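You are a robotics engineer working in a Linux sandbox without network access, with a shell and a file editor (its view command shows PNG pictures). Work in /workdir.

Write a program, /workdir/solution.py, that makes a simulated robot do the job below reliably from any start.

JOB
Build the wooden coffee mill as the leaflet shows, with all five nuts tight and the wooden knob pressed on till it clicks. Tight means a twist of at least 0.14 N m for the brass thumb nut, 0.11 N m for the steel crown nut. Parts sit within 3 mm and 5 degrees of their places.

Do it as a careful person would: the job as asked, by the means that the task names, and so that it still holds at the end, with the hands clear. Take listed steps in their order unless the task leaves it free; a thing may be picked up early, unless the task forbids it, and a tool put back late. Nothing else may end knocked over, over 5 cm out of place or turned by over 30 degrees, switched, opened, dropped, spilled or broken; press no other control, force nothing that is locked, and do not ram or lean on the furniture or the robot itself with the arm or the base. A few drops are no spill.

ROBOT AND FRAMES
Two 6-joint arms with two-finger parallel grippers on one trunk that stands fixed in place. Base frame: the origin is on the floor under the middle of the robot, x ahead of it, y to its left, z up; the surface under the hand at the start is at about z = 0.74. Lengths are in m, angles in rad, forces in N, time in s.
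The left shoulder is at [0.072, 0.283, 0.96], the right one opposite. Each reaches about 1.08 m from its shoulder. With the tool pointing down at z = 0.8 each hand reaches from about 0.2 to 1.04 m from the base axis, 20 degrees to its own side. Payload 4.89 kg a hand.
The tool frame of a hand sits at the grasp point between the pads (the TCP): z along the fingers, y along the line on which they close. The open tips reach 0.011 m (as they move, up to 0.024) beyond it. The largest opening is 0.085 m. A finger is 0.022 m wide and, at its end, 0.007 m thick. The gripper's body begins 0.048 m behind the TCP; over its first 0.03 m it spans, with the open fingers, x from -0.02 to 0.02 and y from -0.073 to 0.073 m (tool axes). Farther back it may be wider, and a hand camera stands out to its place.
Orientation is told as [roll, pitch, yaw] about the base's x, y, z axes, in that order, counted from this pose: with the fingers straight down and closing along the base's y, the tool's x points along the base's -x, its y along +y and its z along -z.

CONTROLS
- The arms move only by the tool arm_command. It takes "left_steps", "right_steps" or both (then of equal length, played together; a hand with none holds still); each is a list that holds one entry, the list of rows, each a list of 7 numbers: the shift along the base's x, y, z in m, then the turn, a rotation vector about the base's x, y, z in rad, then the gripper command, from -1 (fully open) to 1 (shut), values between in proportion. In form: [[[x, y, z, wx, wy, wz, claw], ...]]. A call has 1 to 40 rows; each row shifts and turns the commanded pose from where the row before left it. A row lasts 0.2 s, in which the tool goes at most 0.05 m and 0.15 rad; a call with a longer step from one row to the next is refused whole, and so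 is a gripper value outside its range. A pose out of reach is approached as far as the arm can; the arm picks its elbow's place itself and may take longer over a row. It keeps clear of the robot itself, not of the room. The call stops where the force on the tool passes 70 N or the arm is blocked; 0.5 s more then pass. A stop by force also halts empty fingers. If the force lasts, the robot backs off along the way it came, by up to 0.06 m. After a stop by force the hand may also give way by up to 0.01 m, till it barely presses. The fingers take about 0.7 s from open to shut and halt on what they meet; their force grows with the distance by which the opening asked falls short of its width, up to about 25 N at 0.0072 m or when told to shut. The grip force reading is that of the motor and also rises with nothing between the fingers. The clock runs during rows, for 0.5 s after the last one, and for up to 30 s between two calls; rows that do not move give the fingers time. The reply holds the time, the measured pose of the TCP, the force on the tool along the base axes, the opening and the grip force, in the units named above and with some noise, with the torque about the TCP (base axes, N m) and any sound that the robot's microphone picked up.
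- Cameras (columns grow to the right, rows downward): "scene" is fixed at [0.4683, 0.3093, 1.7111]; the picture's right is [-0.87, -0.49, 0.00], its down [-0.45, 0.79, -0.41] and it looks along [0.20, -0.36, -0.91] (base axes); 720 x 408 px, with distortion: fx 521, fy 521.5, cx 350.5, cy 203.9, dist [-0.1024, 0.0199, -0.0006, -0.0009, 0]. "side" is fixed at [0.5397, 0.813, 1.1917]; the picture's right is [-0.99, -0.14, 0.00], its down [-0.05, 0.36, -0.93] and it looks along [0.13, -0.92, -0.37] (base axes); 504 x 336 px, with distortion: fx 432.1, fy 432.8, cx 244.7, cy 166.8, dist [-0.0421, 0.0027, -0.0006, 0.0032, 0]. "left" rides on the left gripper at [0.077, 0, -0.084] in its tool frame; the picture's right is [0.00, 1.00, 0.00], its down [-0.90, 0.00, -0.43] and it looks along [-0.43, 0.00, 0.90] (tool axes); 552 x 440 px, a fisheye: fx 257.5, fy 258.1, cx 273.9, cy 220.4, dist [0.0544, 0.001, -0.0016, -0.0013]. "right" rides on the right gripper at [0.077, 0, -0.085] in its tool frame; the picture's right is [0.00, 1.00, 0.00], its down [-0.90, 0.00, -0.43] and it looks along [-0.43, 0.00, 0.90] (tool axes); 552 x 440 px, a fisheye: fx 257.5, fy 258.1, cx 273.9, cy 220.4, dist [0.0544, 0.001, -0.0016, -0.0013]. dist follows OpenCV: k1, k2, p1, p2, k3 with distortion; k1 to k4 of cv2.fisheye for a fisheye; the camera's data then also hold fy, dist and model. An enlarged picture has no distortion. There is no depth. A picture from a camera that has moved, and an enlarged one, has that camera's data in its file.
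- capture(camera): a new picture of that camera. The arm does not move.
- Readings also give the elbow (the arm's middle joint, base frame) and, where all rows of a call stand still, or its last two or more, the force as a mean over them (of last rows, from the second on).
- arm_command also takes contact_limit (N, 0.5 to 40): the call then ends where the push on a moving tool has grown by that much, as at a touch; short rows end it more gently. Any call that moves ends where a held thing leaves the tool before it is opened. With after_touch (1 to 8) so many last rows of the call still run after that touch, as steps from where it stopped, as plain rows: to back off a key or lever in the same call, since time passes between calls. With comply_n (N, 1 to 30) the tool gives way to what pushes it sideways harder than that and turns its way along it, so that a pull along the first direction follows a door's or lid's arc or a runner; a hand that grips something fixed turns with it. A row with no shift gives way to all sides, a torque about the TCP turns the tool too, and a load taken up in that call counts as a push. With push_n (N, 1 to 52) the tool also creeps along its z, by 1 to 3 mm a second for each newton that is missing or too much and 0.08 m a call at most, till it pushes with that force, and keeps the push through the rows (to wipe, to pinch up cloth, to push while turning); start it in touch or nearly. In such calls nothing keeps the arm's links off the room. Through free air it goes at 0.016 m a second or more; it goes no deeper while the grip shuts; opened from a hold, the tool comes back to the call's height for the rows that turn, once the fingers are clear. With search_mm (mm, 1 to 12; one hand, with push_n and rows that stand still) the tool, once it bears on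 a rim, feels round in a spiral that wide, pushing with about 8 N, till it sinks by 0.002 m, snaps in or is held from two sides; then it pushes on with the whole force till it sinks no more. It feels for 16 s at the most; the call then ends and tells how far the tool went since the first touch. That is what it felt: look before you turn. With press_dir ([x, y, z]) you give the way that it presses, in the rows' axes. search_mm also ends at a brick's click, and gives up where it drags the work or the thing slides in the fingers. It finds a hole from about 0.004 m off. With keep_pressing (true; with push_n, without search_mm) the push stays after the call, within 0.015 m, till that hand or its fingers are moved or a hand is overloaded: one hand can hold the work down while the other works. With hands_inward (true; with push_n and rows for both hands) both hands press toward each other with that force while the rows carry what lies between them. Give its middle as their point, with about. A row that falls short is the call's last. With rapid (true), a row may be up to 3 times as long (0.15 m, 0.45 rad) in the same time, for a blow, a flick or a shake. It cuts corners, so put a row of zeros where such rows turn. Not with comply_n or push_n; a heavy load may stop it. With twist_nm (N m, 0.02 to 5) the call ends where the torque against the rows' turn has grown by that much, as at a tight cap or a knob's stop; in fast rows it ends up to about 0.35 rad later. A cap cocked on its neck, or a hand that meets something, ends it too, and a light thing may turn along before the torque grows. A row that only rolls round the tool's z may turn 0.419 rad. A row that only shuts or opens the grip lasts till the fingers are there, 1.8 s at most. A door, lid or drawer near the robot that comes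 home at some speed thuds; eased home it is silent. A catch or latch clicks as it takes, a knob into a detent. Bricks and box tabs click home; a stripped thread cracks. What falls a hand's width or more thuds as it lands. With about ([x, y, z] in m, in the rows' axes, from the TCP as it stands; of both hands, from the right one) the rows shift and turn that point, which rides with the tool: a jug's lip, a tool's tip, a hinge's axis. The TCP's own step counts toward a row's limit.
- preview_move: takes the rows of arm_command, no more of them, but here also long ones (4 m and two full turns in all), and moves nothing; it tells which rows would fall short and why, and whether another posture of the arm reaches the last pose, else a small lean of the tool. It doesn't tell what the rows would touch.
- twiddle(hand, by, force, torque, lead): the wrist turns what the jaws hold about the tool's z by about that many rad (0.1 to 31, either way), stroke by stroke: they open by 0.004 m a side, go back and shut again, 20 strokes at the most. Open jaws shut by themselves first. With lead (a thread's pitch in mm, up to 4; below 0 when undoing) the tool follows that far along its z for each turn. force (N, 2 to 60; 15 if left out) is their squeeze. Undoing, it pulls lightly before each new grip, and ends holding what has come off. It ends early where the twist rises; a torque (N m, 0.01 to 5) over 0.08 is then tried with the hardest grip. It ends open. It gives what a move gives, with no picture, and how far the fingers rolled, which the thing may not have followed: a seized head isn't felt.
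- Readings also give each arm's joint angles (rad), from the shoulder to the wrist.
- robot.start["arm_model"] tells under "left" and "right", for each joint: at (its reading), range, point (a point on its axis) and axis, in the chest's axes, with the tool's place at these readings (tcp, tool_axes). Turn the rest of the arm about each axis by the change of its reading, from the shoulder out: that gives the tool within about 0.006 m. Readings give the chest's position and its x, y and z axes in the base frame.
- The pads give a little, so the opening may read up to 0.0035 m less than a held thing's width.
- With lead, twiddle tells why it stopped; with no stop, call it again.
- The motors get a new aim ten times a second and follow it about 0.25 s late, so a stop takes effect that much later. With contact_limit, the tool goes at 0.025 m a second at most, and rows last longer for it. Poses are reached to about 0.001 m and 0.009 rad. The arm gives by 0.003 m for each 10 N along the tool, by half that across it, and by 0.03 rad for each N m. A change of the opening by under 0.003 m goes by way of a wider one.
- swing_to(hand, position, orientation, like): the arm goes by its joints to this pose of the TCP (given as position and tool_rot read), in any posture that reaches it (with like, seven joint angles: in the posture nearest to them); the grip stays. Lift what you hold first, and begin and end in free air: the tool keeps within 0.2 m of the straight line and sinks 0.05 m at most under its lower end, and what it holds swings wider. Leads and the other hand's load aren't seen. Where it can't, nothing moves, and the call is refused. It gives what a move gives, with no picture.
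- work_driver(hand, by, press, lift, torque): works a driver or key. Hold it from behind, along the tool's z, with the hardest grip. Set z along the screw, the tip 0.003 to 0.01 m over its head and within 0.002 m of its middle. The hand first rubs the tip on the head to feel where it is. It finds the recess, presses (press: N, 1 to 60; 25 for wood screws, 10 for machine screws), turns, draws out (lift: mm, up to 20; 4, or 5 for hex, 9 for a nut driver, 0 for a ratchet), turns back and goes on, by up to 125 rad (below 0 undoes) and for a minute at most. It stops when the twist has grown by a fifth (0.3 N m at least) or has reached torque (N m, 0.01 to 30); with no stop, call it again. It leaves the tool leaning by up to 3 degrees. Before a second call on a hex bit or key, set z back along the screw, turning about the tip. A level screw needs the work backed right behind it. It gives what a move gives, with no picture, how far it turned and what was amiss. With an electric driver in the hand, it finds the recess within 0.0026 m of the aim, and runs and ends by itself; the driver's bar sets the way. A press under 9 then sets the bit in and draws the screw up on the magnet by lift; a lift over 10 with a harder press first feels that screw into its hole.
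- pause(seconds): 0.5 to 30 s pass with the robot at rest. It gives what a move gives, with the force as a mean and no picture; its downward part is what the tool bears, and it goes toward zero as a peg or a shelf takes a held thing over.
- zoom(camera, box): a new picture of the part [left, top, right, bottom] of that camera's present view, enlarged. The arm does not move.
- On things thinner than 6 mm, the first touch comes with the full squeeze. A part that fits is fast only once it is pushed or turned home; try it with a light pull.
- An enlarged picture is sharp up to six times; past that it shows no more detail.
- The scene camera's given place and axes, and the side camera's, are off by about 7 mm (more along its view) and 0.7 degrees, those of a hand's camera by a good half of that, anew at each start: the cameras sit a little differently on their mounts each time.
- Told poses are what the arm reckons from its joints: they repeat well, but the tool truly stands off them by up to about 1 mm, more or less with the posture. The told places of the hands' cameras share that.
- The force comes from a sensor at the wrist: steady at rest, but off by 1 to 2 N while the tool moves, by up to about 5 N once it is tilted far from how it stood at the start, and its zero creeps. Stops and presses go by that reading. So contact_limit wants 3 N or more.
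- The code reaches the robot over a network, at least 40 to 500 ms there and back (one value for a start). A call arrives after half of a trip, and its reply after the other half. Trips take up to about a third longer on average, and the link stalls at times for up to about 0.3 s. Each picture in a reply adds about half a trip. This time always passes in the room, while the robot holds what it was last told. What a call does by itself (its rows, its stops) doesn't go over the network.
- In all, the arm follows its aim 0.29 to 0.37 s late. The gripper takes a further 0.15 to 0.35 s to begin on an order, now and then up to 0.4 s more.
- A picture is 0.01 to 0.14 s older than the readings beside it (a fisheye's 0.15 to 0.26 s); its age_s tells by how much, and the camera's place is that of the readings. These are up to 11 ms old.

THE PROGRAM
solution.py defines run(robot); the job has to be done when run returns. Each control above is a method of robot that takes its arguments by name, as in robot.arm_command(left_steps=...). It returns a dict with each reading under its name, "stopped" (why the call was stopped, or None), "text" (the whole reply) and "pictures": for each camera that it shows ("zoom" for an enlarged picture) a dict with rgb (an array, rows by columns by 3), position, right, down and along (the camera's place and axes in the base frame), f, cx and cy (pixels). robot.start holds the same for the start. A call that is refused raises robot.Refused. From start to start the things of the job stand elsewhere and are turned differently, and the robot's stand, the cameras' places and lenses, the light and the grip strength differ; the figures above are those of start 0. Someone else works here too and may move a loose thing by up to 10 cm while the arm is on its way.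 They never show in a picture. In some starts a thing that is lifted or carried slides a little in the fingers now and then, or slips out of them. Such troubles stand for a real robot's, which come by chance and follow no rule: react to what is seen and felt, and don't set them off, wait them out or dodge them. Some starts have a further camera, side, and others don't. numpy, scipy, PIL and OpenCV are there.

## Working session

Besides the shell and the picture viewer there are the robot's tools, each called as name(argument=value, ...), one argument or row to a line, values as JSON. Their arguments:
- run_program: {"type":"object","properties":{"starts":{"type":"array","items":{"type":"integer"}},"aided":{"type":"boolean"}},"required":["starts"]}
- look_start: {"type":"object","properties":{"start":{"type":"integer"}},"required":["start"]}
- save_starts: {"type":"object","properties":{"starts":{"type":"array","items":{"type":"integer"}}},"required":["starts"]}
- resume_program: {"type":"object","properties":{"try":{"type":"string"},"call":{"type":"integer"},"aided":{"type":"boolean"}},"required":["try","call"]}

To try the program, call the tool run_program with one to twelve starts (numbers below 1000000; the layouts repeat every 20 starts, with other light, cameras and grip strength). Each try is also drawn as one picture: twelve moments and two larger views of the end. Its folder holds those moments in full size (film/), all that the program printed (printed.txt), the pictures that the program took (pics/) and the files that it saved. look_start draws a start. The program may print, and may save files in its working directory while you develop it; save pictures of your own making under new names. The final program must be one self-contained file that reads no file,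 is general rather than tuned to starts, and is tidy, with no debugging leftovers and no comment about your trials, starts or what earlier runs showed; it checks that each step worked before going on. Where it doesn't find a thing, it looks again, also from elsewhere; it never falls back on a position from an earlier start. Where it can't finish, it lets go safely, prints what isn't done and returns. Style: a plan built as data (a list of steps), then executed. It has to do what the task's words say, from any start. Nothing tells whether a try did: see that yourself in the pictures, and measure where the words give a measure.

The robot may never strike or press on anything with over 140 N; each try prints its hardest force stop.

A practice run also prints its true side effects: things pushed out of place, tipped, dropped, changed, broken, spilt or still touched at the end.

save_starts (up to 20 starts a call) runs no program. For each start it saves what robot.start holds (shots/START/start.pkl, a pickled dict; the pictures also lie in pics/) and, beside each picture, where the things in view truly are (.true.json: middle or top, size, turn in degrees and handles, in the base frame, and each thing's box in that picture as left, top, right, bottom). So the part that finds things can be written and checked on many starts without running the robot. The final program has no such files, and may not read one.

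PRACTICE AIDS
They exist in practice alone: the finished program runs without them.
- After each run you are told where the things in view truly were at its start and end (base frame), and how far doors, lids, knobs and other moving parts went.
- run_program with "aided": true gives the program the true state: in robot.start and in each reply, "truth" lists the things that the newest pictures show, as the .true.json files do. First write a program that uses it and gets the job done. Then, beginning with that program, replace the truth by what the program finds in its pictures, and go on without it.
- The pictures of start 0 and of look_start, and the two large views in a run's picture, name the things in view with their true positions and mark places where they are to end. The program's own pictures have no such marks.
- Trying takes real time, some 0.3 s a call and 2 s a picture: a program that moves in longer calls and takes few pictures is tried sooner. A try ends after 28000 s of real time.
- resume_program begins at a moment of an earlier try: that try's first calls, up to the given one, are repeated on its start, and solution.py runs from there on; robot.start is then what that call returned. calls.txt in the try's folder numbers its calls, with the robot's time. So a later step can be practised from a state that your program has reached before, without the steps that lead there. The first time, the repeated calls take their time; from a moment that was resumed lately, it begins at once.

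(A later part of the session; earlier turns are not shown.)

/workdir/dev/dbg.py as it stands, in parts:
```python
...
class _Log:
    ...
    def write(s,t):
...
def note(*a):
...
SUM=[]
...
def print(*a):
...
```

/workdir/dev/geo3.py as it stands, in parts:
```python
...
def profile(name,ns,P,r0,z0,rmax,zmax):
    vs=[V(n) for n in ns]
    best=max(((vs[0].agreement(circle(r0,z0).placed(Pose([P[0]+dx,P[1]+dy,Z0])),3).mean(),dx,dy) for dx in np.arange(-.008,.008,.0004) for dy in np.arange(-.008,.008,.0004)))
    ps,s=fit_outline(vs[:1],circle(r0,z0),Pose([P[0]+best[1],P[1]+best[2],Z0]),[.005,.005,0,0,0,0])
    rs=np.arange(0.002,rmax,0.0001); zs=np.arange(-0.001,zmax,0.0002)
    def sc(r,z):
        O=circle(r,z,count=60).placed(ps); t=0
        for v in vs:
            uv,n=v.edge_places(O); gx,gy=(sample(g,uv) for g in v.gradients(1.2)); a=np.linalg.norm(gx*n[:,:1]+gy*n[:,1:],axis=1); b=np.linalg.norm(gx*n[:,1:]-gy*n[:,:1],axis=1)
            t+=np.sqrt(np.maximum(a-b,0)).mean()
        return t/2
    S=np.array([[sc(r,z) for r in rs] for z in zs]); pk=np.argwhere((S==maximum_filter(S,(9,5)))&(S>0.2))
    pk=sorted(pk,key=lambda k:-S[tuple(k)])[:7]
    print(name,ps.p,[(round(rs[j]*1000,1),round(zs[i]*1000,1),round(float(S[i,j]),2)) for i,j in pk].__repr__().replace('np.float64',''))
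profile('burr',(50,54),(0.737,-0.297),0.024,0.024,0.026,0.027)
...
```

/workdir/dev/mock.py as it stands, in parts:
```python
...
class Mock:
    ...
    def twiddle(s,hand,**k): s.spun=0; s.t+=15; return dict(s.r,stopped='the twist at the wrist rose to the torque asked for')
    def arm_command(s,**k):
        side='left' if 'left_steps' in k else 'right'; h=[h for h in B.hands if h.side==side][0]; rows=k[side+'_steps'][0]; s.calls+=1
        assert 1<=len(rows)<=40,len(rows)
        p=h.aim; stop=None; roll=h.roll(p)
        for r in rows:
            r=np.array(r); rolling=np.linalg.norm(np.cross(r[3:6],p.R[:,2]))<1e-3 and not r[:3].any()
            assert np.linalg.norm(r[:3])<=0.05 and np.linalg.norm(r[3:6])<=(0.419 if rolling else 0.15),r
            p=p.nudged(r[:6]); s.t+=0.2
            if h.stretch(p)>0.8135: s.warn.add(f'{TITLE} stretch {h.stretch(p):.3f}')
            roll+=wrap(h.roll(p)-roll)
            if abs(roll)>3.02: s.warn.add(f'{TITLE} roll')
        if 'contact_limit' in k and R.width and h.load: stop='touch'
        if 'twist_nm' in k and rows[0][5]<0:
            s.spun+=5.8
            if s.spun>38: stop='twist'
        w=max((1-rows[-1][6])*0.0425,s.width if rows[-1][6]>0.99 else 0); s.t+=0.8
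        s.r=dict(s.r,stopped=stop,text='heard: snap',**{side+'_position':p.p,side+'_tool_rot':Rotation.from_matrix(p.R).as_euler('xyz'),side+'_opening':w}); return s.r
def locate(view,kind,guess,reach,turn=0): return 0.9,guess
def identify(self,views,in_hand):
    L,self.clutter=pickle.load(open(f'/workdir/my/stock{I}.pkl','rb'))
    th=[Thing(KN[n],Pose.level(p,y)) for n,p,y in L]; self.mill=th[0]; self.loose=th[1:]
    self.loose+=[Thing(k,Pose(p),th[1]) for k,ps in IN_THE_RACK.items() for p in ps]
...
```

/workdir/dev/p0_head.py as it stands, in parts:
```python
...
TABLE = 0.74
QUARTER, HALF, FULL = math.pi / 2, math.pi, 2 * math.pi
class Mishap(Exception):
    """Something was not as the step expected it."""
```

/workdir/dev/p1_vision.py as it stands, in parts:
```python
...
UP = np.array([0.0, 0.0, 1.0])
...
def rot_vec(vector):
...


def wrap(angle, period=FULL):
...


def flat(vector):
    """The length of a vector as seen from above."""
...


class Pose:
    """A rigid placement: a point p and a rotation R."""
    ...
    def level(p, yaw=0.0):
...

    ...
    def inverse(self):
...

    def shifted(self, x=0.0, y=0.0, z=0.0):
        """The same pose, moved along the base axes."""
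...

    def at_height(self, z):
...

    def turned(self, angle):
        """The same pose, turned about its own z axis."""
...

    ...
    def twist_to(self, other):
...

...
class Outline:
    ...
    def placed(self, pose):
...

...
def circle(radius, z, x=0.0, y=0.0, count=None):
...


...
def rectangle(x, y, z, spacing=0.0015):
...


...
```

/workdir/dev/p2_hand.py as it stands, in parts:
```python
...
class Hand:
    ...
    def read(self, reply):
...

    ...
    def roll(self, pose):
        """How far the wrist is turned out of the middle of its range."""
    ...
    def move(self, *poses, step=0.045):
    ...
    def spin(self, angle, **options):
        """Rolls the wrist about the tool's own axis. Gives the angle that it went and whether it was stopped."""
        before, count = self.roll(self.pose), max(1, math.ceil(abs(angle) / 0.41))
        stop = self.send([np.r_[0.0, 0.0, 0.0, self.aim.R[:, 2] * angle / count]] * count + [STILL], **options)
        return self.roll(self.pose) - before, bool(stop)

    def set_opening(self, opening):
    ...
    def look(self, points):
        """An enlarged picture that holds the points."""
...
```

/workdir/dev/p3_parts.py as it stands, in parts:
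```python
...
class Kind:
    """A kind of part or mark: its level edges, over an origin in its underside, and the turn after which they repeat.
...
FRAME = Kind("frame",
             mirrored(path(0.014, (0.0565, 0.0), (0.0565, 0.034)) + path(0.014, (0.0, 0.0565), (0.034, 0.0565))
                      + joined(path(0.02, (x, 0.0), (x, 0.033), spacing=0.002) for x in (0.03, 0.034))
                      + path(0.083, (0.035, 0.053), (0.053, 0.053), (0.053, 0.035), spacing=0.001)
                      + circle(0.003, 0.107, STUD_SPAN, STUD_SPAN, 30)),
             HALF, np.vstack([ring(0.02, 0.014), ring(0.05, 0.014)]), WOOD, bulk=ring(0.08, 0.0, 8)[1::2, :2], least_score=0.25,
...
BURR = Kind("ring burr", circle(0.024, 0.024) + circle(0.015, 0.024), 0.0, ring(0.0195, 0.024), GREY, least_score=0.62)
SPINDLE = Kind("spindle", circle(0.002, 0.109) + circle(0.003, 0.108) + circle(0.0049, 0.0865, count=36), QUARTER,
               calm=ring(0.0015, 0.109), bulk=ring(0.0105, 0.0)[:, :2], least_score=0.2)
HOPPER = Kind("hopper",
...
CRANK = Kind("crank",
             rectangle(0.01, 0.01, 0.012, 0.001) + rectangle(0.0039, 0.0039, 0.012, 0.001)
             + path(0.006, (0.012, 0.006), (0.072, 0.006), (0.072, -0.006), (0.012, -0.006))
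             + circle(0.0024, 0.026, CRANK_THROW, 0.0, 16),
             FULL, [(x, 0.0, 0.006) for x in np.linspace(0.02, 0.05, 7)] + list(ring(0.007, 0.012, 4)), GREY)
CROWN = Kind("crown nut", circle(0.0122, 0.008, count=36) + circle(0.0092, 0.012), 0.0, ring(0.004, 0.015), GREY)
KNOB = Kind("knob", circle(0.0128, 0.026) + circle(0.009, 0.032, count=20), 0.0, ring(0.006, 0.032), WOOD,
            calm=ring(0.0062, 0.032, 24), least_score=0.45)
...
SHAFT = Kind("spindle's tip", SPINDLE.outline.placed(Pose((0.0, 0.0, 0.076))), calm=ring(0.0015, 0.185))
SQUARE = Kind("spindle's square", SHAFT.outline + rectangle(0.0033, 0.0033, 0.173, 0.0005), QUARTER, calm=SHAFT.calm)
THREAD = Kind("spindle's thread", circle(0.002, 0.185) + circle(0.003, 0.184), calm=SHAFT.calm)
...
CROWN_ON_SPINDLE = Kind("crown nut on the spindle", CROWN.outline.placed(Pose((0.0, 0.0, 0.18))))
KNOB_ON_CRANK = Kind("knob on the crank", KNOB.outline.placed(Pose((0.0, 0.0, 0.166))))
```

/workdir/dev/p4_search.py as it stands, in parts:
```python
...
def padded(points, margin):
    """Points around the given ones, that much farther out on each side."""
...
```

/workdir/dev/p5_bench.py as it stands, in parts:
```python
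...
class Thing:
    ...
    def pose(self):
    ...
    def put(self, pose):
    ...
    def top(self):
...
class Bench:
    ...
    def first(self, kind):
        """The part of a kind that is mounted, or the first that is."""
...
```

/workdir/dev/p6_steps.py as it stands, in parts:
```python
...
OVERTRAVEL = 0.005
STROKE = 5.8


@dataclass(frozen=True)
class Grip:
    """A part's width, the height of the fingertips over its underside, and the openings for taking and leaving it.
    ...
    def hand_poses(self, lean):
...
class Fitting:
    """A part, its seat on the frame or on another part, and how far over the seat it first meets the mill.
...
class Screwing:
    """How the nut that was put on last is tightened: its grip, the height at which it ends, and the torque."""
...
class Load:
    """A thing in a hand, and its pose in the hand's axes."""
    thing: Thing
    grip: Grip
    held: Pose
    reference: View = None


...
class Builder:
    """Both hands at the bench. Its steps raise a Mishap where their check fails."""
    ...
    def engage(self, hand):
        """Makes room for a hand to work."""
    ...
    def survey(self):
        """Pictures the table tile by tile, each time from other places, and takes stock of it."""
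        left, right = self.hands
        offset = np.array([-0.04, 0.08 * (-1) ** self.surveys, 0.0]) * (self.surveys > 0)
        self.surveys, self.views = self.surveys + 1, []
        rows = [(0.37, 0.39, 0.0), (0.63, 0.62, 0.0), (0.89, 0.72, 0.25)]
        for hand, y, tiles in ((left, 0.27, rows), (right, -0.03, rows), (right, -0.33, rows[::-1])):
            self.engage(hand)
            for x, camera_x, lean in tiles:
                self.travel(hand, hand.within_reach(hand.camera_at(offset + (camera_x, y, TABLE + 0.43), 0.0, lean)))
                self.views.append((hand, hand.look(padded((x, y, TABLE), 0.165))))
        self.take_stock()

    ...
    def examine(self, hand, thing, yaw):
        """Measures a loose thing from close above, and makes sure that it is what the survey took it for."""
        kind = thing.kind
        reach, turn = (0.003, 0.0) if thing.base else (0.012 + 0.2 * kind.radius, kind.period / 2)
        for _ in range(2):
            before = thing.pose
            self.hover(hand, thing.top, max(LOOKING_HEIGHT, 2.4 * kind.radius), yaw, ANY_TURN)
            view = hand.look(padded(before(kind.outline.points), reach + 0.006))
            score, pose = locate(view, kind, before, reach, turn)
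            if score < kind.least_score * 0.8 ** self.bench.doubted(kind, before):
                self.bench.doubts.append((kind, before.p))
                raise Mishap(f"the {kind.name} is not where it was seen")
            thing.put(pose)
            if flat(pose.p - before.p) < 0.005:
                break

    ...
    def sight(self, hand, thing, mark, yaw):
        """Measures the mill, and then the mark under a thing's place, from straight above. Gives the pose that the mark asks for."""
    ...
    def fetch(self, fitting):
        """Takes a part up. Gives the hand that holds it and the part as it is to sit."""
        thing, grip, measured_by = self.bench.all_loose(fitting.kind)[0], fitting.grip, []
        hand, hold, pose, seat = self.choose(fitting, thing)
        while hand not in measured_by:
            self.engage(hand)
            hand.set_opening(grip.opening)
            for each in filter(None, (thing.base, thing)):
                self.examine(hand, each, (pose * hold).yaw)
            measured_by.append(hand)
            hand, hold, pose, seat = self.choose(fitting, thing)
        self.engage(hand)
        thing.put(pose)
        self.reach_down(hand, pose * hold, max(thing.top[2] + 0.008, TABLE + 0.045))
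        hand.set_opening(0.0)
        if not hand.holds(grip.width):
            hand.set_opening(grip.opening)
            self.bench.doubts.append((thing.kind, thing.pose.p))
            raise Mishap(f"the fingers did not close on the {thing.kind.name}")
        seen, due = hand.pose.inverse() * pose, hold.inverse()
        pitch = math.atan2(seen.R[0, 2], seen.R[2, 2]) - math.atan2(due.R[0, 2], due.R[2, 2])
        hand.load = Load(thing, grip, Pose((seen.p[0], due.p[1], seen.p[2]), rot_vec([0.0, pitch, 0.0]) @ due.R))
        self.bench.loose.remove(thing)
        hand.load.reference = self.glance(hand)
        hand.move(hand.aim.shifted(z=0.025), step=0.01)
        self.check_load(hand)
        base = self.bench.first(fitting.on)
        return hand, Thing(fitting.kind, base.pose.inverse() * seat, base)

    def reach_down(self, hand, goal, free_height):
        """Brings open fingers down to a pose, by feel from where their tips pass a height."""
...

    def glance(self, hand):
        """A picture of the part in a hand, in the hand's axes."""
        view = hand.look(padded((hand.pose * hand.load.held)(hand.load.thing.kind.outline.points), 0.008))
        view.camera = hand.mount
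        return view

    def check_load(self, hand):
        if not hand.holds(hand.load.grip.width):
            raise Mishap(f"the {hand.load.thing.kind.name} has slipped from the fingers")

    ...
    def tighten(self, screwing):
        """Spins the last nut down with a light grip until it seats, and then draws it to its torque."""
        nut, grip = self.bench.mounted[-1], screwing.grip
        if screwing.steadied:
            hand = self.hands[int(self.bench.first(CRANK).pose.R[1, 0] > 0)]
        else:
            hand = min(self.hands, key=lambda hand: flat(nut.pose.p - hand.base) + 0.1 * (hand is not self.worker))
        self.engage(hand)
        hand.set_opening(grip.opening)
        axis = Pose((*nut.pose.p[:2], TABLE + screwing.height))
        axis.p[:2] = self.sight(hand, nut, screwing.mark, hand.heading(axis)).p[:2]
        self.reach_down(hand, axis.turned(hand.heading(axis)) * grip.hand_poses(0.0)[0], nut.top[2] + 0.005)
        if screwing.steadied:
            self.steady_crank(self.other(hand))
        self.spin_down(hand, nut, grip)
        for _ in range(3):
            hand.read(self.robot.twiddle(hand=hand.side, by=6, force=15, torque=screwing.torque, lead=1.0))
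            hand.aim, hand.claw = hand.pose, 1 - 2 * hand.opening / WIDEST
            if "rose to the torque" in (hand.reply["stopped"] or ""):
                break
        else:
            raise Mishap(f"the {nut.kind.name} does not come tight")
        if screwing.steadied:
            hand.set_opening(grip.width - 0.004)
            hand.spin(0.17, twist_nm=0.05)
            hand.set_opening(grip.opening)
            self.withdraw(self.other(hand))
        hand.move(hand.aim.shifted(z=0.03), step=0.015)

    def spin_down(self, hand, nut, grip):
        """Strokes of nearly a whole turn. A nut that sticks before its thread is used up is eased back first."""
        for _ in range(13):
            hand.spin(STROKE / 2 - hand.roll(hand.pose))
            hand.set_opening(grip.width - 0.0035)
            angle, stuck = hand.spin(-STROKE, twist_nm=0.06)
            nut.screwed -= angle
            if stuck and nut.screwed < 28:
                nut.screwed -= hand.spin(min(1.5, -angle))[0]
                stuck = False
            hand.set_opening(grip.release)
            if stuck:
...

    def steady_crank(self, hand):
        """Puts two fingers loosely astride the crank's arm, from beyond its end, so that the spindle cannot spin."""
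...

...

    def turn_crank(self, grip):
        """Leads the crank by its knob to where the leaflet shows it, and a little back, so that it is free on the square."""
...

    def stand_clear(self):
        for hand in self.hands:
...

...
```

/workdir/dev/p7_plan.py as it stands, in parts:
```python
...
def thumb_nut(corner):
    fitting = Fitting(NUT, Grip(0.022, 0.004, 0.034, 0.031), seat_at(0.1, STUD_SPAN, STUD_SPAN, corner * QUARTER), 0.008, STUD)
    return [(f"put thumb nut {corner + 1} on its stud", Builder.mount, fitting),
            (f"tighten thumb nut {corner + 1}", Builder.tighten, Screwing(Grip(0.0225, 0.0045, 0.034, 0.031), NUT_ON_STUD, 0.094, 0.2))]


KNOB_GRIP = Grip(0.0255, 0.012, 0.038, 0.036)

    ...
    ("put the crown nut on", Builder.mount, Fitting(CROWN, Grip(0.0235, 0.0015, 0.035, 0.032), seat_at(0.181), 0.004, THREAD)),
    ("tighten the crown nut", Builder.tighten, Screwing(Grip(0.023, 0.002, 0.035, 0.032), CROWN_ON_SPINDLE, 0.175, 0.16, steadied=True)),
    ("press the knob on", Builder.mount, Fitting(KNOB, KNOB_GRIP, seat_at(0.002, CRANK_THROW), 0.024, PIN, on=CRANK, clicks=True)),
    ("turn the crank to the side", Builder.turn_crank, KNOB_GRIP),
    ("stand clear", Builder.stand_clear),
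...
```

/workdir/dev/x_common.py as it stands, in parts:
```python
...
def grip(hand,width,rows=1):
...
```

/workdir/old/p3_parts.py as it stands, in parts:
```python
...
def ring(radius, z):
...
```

```bash
cd /workdir; python3 - <<'E'
s=open('dev/p3_parts.py').read()
s=s.replace('''SPINDLE = Kind("spindle", circle(0.002, 0.109) + circle(0.003, 0.108) + circle(0.0049, 0.0865, count=36), QUARTER,
               calm=ring(0.0015, 0.109),''','''SPINDLE_TIP = circle(0.002, 0.109) + circle(0.003, 0.108) + circle(0.0049, 0.0865, count=36)
SPINDLE = Kind("spindle", SPINDLE_TIP, QUARTER, fine=SPINDLE_TIP + rectangle(0.0033, 0.0033, 0.097, 0.0005),
               calm=ring(0.0015, 0.109),''')
s=s.replace('''SHAFT.outline + rectangle(0.0033, 0.0033, 0.173, 0.0005), QUARTER''','''SPINDLE.fine.placed(Pose((0.0, 0.0, 0.076))), QUARTER''')
open('dev/p3_parts.py','w').write(s)

s=open('dev/p2_hand.py').read()
s=s.replace('''Gives the angle that it went and whether it was stopped."""''','''Gives the angle that it went and whether the twist ended it."""''')
s=s.replace("return self.roll(self.pose) - before, bool(stop)",'return self.roll(self.pose) - before, "torque" in (stop or "")')
open('dev/p2_hand.py','w').write(s)

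s=open('dev/p6_steps.py').read()
s=s.replace('''    """A thing in a hand, and its pose in the hand's axes."""
    thing: Thing
    grip: Grip
    held: Pose
    reference: View = None
''','''    """A thing in a hand, its pose in the hand's axes, and the shift that a picture shows when it has not slid."""
    thing: Thing
    grip: Grip
    held: Pose
    bias: Pose
''')
s=s.replace("STROKE = 5.8\n","STROKE = 5.8\nCRANK_PLAY = 0.065\n")
s=s.replace('''        hand.load = Load(thing, grip, Pose((seen.p[0], due.p[1], seen.p[2]), rot_vec([0.0, pitch, 0.0]) @ due.R))
        self.bench.loose.remove(thing)
        hand.load.reference = self.glance(hand)
''','''        held = Pose((seen.p[0], due.p[1], seen.p[2]), rot_vec([0.0, pitch, 0.0]) @ due.R)
        bias, support = self.glance(hand, thing.kind, held)
        if support > 0.65 and abs(bias.p[2]) > 0.0035:
            hand.set_opening(grip.opening)
            raise Mishap(f"the {thing.kind.name} was gripped off its middle")
        hand.load = Load(thing, grip, held, bias if support > 0.5 and abs(bias.p[2]) < 0.0022 else Pose())
        self.bench.loose.remove(thing)
''')
a=s.index("    def glance(self"); b=s.index("    def check_load")
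s=s[:a]+'''    def glance(self, hand, kind, held):
        """How a picture shows a part shifted from its pose in the hand, and the share of its edges that bear this out."""
        outline = kind.fine.placed(held)
        view = hand.look(padded(hand.pose(np.vstack([outline.points, outline.points - UP * 0.008])), 0.008))
        view.camera = hand.mount
        return track(view, outline)

    def follow_load(self, hand):
        """Makes up for a part that has slid or tipped in the fingers."""
        self.check_load(hand)
        load = hand.load
        shift, support = self.glance(hand, load.thing.kind, load.held)
        slide = shift * load.bias.inverse()
        if support > 0.5 and (abs(slide.p[2]) > 0.0013 or abs(slide.R[0, 2]) > 0.04):
            load.held = slide * load.held

'''+s[b:]
s=s.replace('''            self.check_load(hand)
            self.glance(hand)
''','''            self.follow_load(hand)
''')
a=s.index("        self.engage(hand)\n        hand.set_opening(grip.opening)\n        axis = Pose("); b=s.index("        if screwing.steadied:\n            self.steady_crank")
s=s[:a]+"        self.reach_round(hand, nut, screwing)\n"+s[b:]
s=s.replace('''        for _ in range(3):
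            hand.read(self.robot.twiddle(hand=hand.side, by=6,''','''        for _ in range(2):
            hand.read(self.robot.twiddle(hand=hand.side, by=2,''')
s=s.replace("hand.spin(0.17, twist_nm=0.05)","hand.spin(0.23, twist_nm=0.05)")
a=s.index("    def spin_down"); b=s.index("    def steady_crank")
s=s[:a]+'''    def reach_round(self, hand, nut, screwing):
        """Brings open fingers down round a nut that sits on its thread. Gives the place of its axis."""
        self.engage(hand)
        hand.set_opening(screwing.grip.opening)
        heading = hand.heading(nut.pose)
        axis = Pose.level(self.sight(hand, nut, screwing.mark, heading).p, heading).at_height(TABLE + screwing.height)
        self.reach_down(hand, axis * screwing.grip.hand_poses(0.0)[0], nut.top[2] + 0.005)
        return axis.p

    def spin_down(self, hand, nut, grip):
        """Strokes of nearly a whole turn. A nut that sticks before its thread is used up is eased back first."""
        axis = hand.aim
        for _ in range(13):
            hand.spin(STROKE / 2 - hand.roll(hand.pose))
            hand.set_opening(grip.width - 0.0045)
            angle, stuck = hand.spin(-STROKE, twist_nm=0.06)
            nut.screwed -= angle
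            if stuck and nut.screwed < 28:
                nut.screwed -= hand.spin(min(1.5, -angle))[0]
                stuck = False
            hand.set_opening(grip.release)
            hand.move(axis.turned(hand.aim.yaw - axis.yaw))
            if stuck:
                return
        raise Mishap(f"the {nut.kind.name} does not run down its thread")

'''+s[b:]
a=s.index("    def turn_crank"); b=s.index("    def stand_clear")
s=s[:a]+'''    def turn_crank(self, screwing):
        """Turns the spindle by its crown nut till the crank points as in the leaflet, and back to the middle of their play."""
        mill, crank, crown, knob = (self.bench.first(kind) for kind in (FRAME, CRANK, CROWN, KNOB))
        hand = min(self.hands, key=lambda hand: flat(mill.pose.p - hand.base) + 0.1 * (hand is not self.worker))
        self.engage(hand)
        for attempt in range(4):
            arm = self.sight(hand, knob, KNOB_ON_CRANK, hand.heading(knob.pose)).p - mill.pose.p
            crank.put(Pose.level(crank.pose.p, math.atan2(arm[1], arm[0])))
            angle = wrap(mill.pose.yaw - crank.pose.yaw)
            if attempt and abs(angle) < 0.05:
                return
            play = math.copysign(CRANK_PLAY, angle)
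            axis = self.reach_round(hand, crown, screwing)
            hand.spin(-angle / 2 - hand.roll(hand.pose))
            hand.set_opening(screwing.grip.width - 0.0045)
            hand.move(hand.aim.shifted(*(mill.pose((-0.0004, 0.0, 0.0)) - axis)[:2]))
            blocked = any(hand.spin(turn, twist_nm=0.07)[1] for turn in (-2 * play, angle + 3 * play, -play))
            hand.set_opening(screwing.grip.release)
            hand.move(hand.aim.shifted(z=0.03), step=0.015)
            if blocked:
                raise Mishap("the crank does not turn freely")
            crank.put(crank.pose.turned(angle))
        raise Mishap("the crank does not stay where it is turned")

'''+s[b:]
open('dev/p6_steps.py','w').write(s)

s=open('dev/p7_plan.py').read()
s=s.replace("KNOB_GRIP = Grip(0.0255, 0.012, 0.038, 0.036)","CROWN_SCREWING = Screwing(Grip(0.023, 0.002, 0.035, 0.032), CROWN_ON_SPINDLE, 0.175, 0.16, steadied=True)")
s=s.replace("Builder.tighten, Screwing(Grip(0.023, 0.002, 0.035, 0.032), CROWN_ON_SPINDLE, 0.175, 0.16, steadied=True))","Builder.tighten, CROWN_SCREWING)")
s=s.replace("Builder.mount, Fitting(KNOB, KNOB_GRIP,","Builder.mount,\n     Fitting(KNOB, Grip(0.0255, 0.012, 0.038, 0.036),").replace("Builder.turn_crank, KNOB_GRIP","Builder.turn_crank, CROWN_SCREWING")
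open('dev/p7_plan.py','w').write(s)

s=open('dev/dbg.py').read()
s=s.replace("SUM=[]\n",'''SUM=[]
_track=track
def track(v,o):
    p,s=_track(v,o); note(f'track v{CALLS[0]} {s:.2f}',(Pose().twist_to(p)[[0,2,4]]*(1000,1000,57.3)).round(1)); return p,s
_follow=Builder.follow_load
def _follow2(self,hand):
    h=hand.load.held; _follow(self,hand)
    if hand.load.held is not h: print('SLIDE',hand.load.thing.kind.name,CALLS[0],(h.twist_to(hand.load.held)*np.repeat((1000,57.3),3)).round(1))
Builder.follow_load=_follow2
_sd=Builder.spin_down
def _sd2(self,hand,nut,grip):
    _sd(self,hand,nut,grip); note(f'screwed {nut.screwed:.1f}'); SUM.append(f'({nut.screwed:.1f})')
Builder.spin_down=_sd2
''',1)
open('dev/dbg.py','w').write(s)
s=open('dev/mock.py').read()
s=s.replace("stop='twist'","stop='torque'").replace("def identify(self","def track(v,o): return Pose(),0.9\ndef identify(self").replace("if 'twist_nm' in k and rows[0][5]<0:","if k.get('twist_nm')==0.06:")
open('dev/mock.py','w').write(s)
E
python3 dev/pairs.py 024 x | grep pindle; (python3 dev/mock.py 0 1 2 3 4 5 6 7 8 9 > my/o1.txt &  python3 dev/mock.py 10 11 12 13 14 15 16 17 18 19 > my/o2.txt; wait); cat my/o1.txt my/o2.txt | sed "s/np.float64//g; s/'the spindle in look off 0.00 h 0.2.',\?//; s/t=.*pics=[0-9]* //" | cut -c1-420
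```

```text
20 pindle v453 0.72 [-0. 0.3 0.8] v458 0.74 d[-0. 0. -0.] [0. -0. -0.] [0.1 -0.1 0. ]
0 llllllrrrrrlrrrrrrr [('l', 0.0, 0.0, (2.5), 0.1, 'top plate')] [' the crank to the side look off 0.02 h 0.13', 'ten thumb nut 4 look off 0.03 h 0.13',  'thumb nut 4 on its stud look off 0.03 h 0.13']
1 llllllrrrrrlrrrrrlr [('l', 0.0, 3.1, 0.3, (0.2), 'wall panel'), ('l', 0.0, 2.5, 0.3, 0.1, 'front rail'), ('r', 0.2, 8.5, (0.3), 0.0, 'thumb nut')] [ 'thumb nut 4 on its stud look off 0.02 h 0.34']
2 llllllrrlrrlrlrrllr [('l', 0.0, 0.0, 0.0, 2.6, 'drawer')] []
3 lllllrrrrrrrrrrrrrr [('l', 0.0, 8.1, 0.0, (0.8), 'drawer'), ('l', 0.12, 0.0, 0.2, (0.5), 'front rail'), ('r', 0.2, 0.5, 0.1, 0.2, 'hopper'), ('r', 0.0, 2.5, 0.2, 0.0, 'spacer')] []
4 llllllrrrrrlrrrrrrr [] []
5 lllllllrrrrlrrrrrrr [('r', 0.0, 2.5, 0.1, 0.0, 'thumb nut')] []
6 llllllrrrrrlrrrrrrr [('r', 0.0, 8.5, 0.0, 0.2, 'hopper')] []
7 llllllrrrlrlrrrrrrr [('l', 0.12, 0.0, 0.3, 0.1, 'wall panel'), ('r', 0.2, 0.5, 0.2, (0.0), 'thumb nut')] [ 'thumb nut 3 on its stud look off 0.00 h 0.23']
8 rlllllrrrrrrrrrrrrr [('r', 0.12, 1.0, 0.4, 0.0, 'crown nut')] []
9 llllllrlllllrrllllr [('l', 0.0, 0.0, 2.5, 0.1, 'top plate'), ('r', 0.4, 0.5, 0.1, (0.7), 'hopper')] []
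10 llllllrrrrrlrrrlrrr [('l', 0.0, 0.0, 1.3, 0.1, 'top plate'), ('r', 0.12, 0.0, 0.2, 0.0, 'thumb nut'), ('r', 0.0, 8.5, 0.0, 0.2, 'crank')] []
11 rllllllllrrlrrrrrrr [('r', 0.0, 0.5, (1.7), (0.6), 'drawer'), ('r', 0.0, 2.5, 0.1, (0.3), 'grind wheel')] []
12 llllllrrrrrlrrrrrrr [('l', 0.0, 0.0, 1.6, 0.0, 'top plate'), ('r', 0.4, 0.8, 0.1, 0.2, 'hopper')] []
13 llllllllllllrllllll [] []
14 lllllrrrrrrrrrrrrrr [] []
15 llllllrrrrrlrrrrrrr [('l', 0.12, 0.5, 0.5, 0.2, 'drawer'), ('r', 0.12, 0.0, 0.2, (0.1), 'crown nut')] []
16 llllllrrllrlrrrrrrr [('l', 0.0, 2.5, 0.2, 0.2, 'front rail'), ('r', 0.12, 2.5, (0.5), (0.2), 'spacer')] []
17 lllllrrrrrrrrrrrrrr [] []
18 llllllrrlrrlrrrrrrr [('l', 0.0, 3.1, 0.2, (0.7), 'wall panel'), ('l', 0.12, 0.0, 0.2, (0.4), 'front rail'), ('l', 0.0, 0.2, (1.7), 0.1, 'top plate'), ('r', 0.0, 4.7, 0.1, 0.2, 'crank')] []
19 lllllllrrrrlrrrrrlr [('l', 0.0, 2.5, 0.0, 0.1, 'drawer')] []
```

```bash
cd /workdir; cat dev/build.sh; echo "CFG=dict(attempts=3)" > dev/cfg.py; dev/build.sh dbg cfg; wc -l solution.py dev/p*.py; cat dev/p0*.py dev/p2*.py
```

```text
#!/bin/bash
cd /workdir; cat dev/p[0-9]_*.py > solution.py; for f in "$@"; do cat dev/$f.py >> solution.py; done; python3 -m py_compile solution.py && wc -l solution.py
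1491 solution.py
  1491 solution.py
    26 dev/p0_head.py
   241 dev/p1_vision.py
   167 dev/p2_hand.py
   105 dev/p3_parts.py
   111 dev/p4_search.py
   139 dev/p5_bench.py
   488 dev/p6_steps.py
    76 dev/p7_plan.py
    21 dev/pairs.py
  2865 total
"""Builds the wooden coffee mill of the leaflet.

The hand cameras survey the table and are calibrated on a thumb nut. Each part is then looked at from close above,
gripped, carried over the mill, whose marks are measured by the same hand, and lowered into its seat by feel.
PLAN, at the end of the file, lists the steps; run works through them and tries a step again when it goes wrong.
"""
import functools
import itertools
import math
import operator
from dataclasses import dataclass

import cv2
import numpy as np
from scipy import fft
from scipy.optimize import least_squares
from scipy.spatial.transform import Rotation

TABLE = 0.74
QUARTER, HALF, FULL = math.pi / 2, math.pi, 2 * math.pi


class Mishap(Exception):
    """Something was not as the step expected it."""




# ---------------------------------------------------------------- the hands

STILL = np.zeros(6)
WIDEST = 0.085
LONGEST_STRETCH = 0.811
WIDEST_ROLL = 2.95


def fisheye_pixels(lens, local):
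    """Where points, given in the camera's axes, lie in its plain picture."""
    radius = np.hypot(local[:, 0], local[:, 1]) + 1e-9
    angle = np.arctan2(radius, local[:, 2])
    bent = angle * (1 + sum(k * angle ** (2 * i + 2) for i, k in enumerate(lens["dist"])))
    return local[:, :2] * (bent / radius)[:, None] * (lens["f"], lens["fy"]) + (lens["cx"], lens["cy"])


def finger_length(opening):
    """How far the fingertips stand beyond the grasp point at an opening."""
    return 0.011 + 0.057 * (math.cos(math.asin(opening / 0.114 - 0.103)) - 0.7668)


@functools.lru_cache(maxsize=None)
def hand_shell(opening):
    """Points on the underside of the fingers, the palm, the camera and the wrist."""
    half, tips = opening / 2, -finger_length(opening)
    profile = [(0.011, half, 0.0), (0.011, half + 0.007, 0.0), (0.011, half + 0.013, 0.025), (0.018, half + 0.02, 0.038),
               (0.02, min(half + 0.033, 0.073), 0.046), (0.02, 0.06, 0.06), (0.02, 0.073, 0.075), (0.02, 0.0, 0.06)]
    fingers = [(x * wide, side * y, tips + z) for wide, y, z in profile for x in (-1, -0.33, 0.33, 1) for side in (-1, 1)]
    camera = [(x, y, 0.066) for x in np.linspace(-0.1, -0.03, 7) for y in np.linspace(-0.025, 0.025, 5)]
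    return np.vstack([fingers, camera, ring(0.032, 0.08, 16), ring(0.044, 0.1, 24), ring(0.07, 0.17, 32)])


class Hand:
    """One arm with its gripper and camera. Its pose has x away from the camera, y along the grip and z up the wrist."""

    def __init__(self, robot, side):
        self.robot, self.side = robot, side
        self.sign = 1 if side == "left" else -1
        self.base = np.add(robot.start["chest position"], robot.start["arm_model"][side]["point"][0])
        self.home = Pose.level((0.45, self.sign * 0.46, 1.08))
        self.claw, self.load = -1.0, None
        self.read(robot.start)
        self.aim = self.pose
        self.lens = robot.start["pictures"][side]
        self.told_mount = self.mount = self.pose.inverse() * camera_pose(self.lens)

    def read(self, reply):
        side = self.side
        self.reply = reply
        self.pose = Pose(reply[side + "_position"], Rotation.from_euler("xyz", reply[side + "_tool_rot"]).as_matrix())
        self.opening = reply[side + "_opening"]

    def posture(self, pose):
        """The heading of the arm's plane, and the distance from the shoulder to the end of the forearm."""
        wrist = pose((0.0, 0.0, 0.242)) - self.base
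        heading = math.atan2(wrist[1], wrist[0]) + self.sign * math.asin(0.1333 / max(flat(wrist), 0.14))
        across = np.array([-math.sin(heading), math.cos(heading), 0.0])
        forward = np.cross(across, pose.R[:, 2])
        return heading, np.linalg.norm(wrist + self.sign * 0.1333 * across - 0.0997 * forward / np.linalg.norm(forward))

    def heading(self, pose):
        return self.posture(pose)[0]

    def stretch(self, pose):
        return self.posture(pose)[1]

    def roll(self, pose):
        """How far the wrist is turned out of the middle of its range."""
        return wrap(pose.yaw - self.heading(pose))

    def within_reach(self, pose):
        """The pose, drawn toward the shoulder at the same height as far as the arm needs it."""
        for _ in range(3):
            excess = self.stretch(pose) - LONGEST_STRETCH
            if excess <= 0:
                break
            outward = (pose.p - self.base) * (1, 1, 0)
            pose = pose.shifted(*(-1.05 * excess * outward / flat(outward)))
        return pose

    def camera_at(self, point, yaw=0.0, lean=0.0):
        """The hand's pose that brings its camera to a point."""
        return Pose.leaning(point, yaw, lean) * Pose(-self.mount.p)

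    def between(self, start, end, shares):
        """Poses on the straight way from start to end. Turns about the vertical never pass the wrist's stop."""
        yaws = [self.heading(pose) + self.roll(pose) for pose in (start, end)]
        leans = [Rotation.from_matrix(rot_z(-pose.yaw) @ pose.R).as_rotvec() for pose in (start, end)]
        return [self.within_reach(Pose(start.p + s * (end.p - start.p),
                                       rot_z(yaws[0] + s * (yaws[1] - yaws[0])) @ rot_vec(leans[0] + s * (leans[1] - leans[0]))))
                for s in shares]

    def rows_through(self, poses, step):
        """Rows that ease from pose to pose and come to rest at each."""
        rows, here = [], self.aim
        for pose in poses:
            way = [here] + self.between(here, pose, np.linspace(0.125, 1.0, 8))
            legs = np.array([a.twist_to(b) for a, b in zip(way, way[1:])])
            length = 8 * max(np.linalg.norm(legs[:, :3], axis=1).max() / step, np.linalg.norm(legs[:, 3:], axis=1).max() / 0.14)
            if length < 0.005:
                continue
            weights = np.r_[0.5, np.ones(math.ceil(length) - 1), 0.5] if length > 0.6 else np.ones(1)
            way = [here] + self.between(here, pose, np.cumsum(weights) / weights.sum())
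            rows += [a.twist_to(b) for a, b in zip(way, way[1:])] + [STILL]
            here = way[-1]
        return rows

    def send(self, rows, **options):
        """Plays rows of [shift, turn] with the present claw. Gives the reason why they were stopped, if they were."""
        for first in range(0, len(rows), 40):
            part = [[float(value) for value in row] + [self.claw] for row in rows[first:first + 40]]
            self.read(self.robot.arm_command(**{self.side + "_steps": [part]}, **options))
            for row in part:
                self.aim = self.aim.nudged(np.array(row[:6]))
            stop = self.reply["stopped"] or ("out of reach" if "out of reach" in self.reply["text"] else None)
            if stop or "push_n" in options:
                self.aim = self.pose
                return stop
        return None

    def move(self, *poses, step=0.045):
        stop = self.send(self.rows_through(poses, step))
        if stop:
            raise Mishap(f"the {self.side} hand was stopped: {stop}")
        error = self.aim.twist_to(self.pose)
        self.aim = self.aim.nudged(error * (np.abs(error) > np.repeat((0.0011, 0.008), 3)))

    def feel(self, shift, limit, step):
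        """Goes straight by a shift until it is pushed back with limit (N). Tells whether it was stopped."""
        count = max(1, math.ceil(np.linalg.norm(shift) / step))
        return bool(self.send([np.r_[np.divide(shift, count), 0.0, 0.0, 0.0]] * count + [STILL], contact_limit=limit))

    def settle(self, goal, points, tolerance):
        """Works points that ride with the hand (in its axes) exactly over their places, against the play of the joints."""
        self.move(goal)
        for attempt in range(8):
            misses = (goal(points) - self.pose(points)) * (1, 1, 0)
            if np.linalg.norm(misses, axis=1).max() < tolerance * (1 + 0.12 * attempt):
                break
            aim = self.aim.nudged(0.5 * np.r_[misses.mean(0), 0.0, 0.0, wrap(goal.yaw - self.pose.yaw)])
            self.move(aim.nudged(np.r_[rot_z(2.4 * attempt) @ (0.003, 0.0, 0.0), 0.0, 0.0, 0.012 * (-1) ** attempt]), aim)

    def spin(self, angle, **options):
        """Rolls the wrist about the tool's own axis. Gives the angle that it went and whether the twist ended it."""
        before, count = self.roll(self.pose), max(1, math.ceil(abs(angle) / 0.41))
        stop = self.send([np.r_[0.0, 0.0, 0.0, self.aim.R[:, 2] * angle / count]] * count + [STILL], **options)
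        return self.roll(self.pose) - before, "torque" in (stop or "")

    def set_opening(self, opening):
        claw = float(np.clip(1 - 2 * opening / WIDEST, -1, 1))
        if abs(claw - self.claw) > 1e-6:
            self.claw = claw
            self.send([STILL])

    def holds(self, width):
        return width - 0.004 < self.opening < width + 0.0025

    def look(self, points):
        """An enlarged picture that holds the points."""
        uv = fisheye_pixels(self.lens, (self.pose * self.mount).inverse()(np.asarray(points, float)))
        rows, columns = self.lens["rgb"].shape[:2]
        low = np.clip(np.floor(uv.min(0)), 0, (columns - 25, rows - 25))
        high = np.clip(np.ceil(uv.max(0)), low + 24, (columns - 1, rows - 1))
        reply = self.robot.zoom(camera=self.side, box=[int(v) for v in (*low, *high)])
        return View(reply["pictures"]["zoom"], self.pose, self.mount)
```

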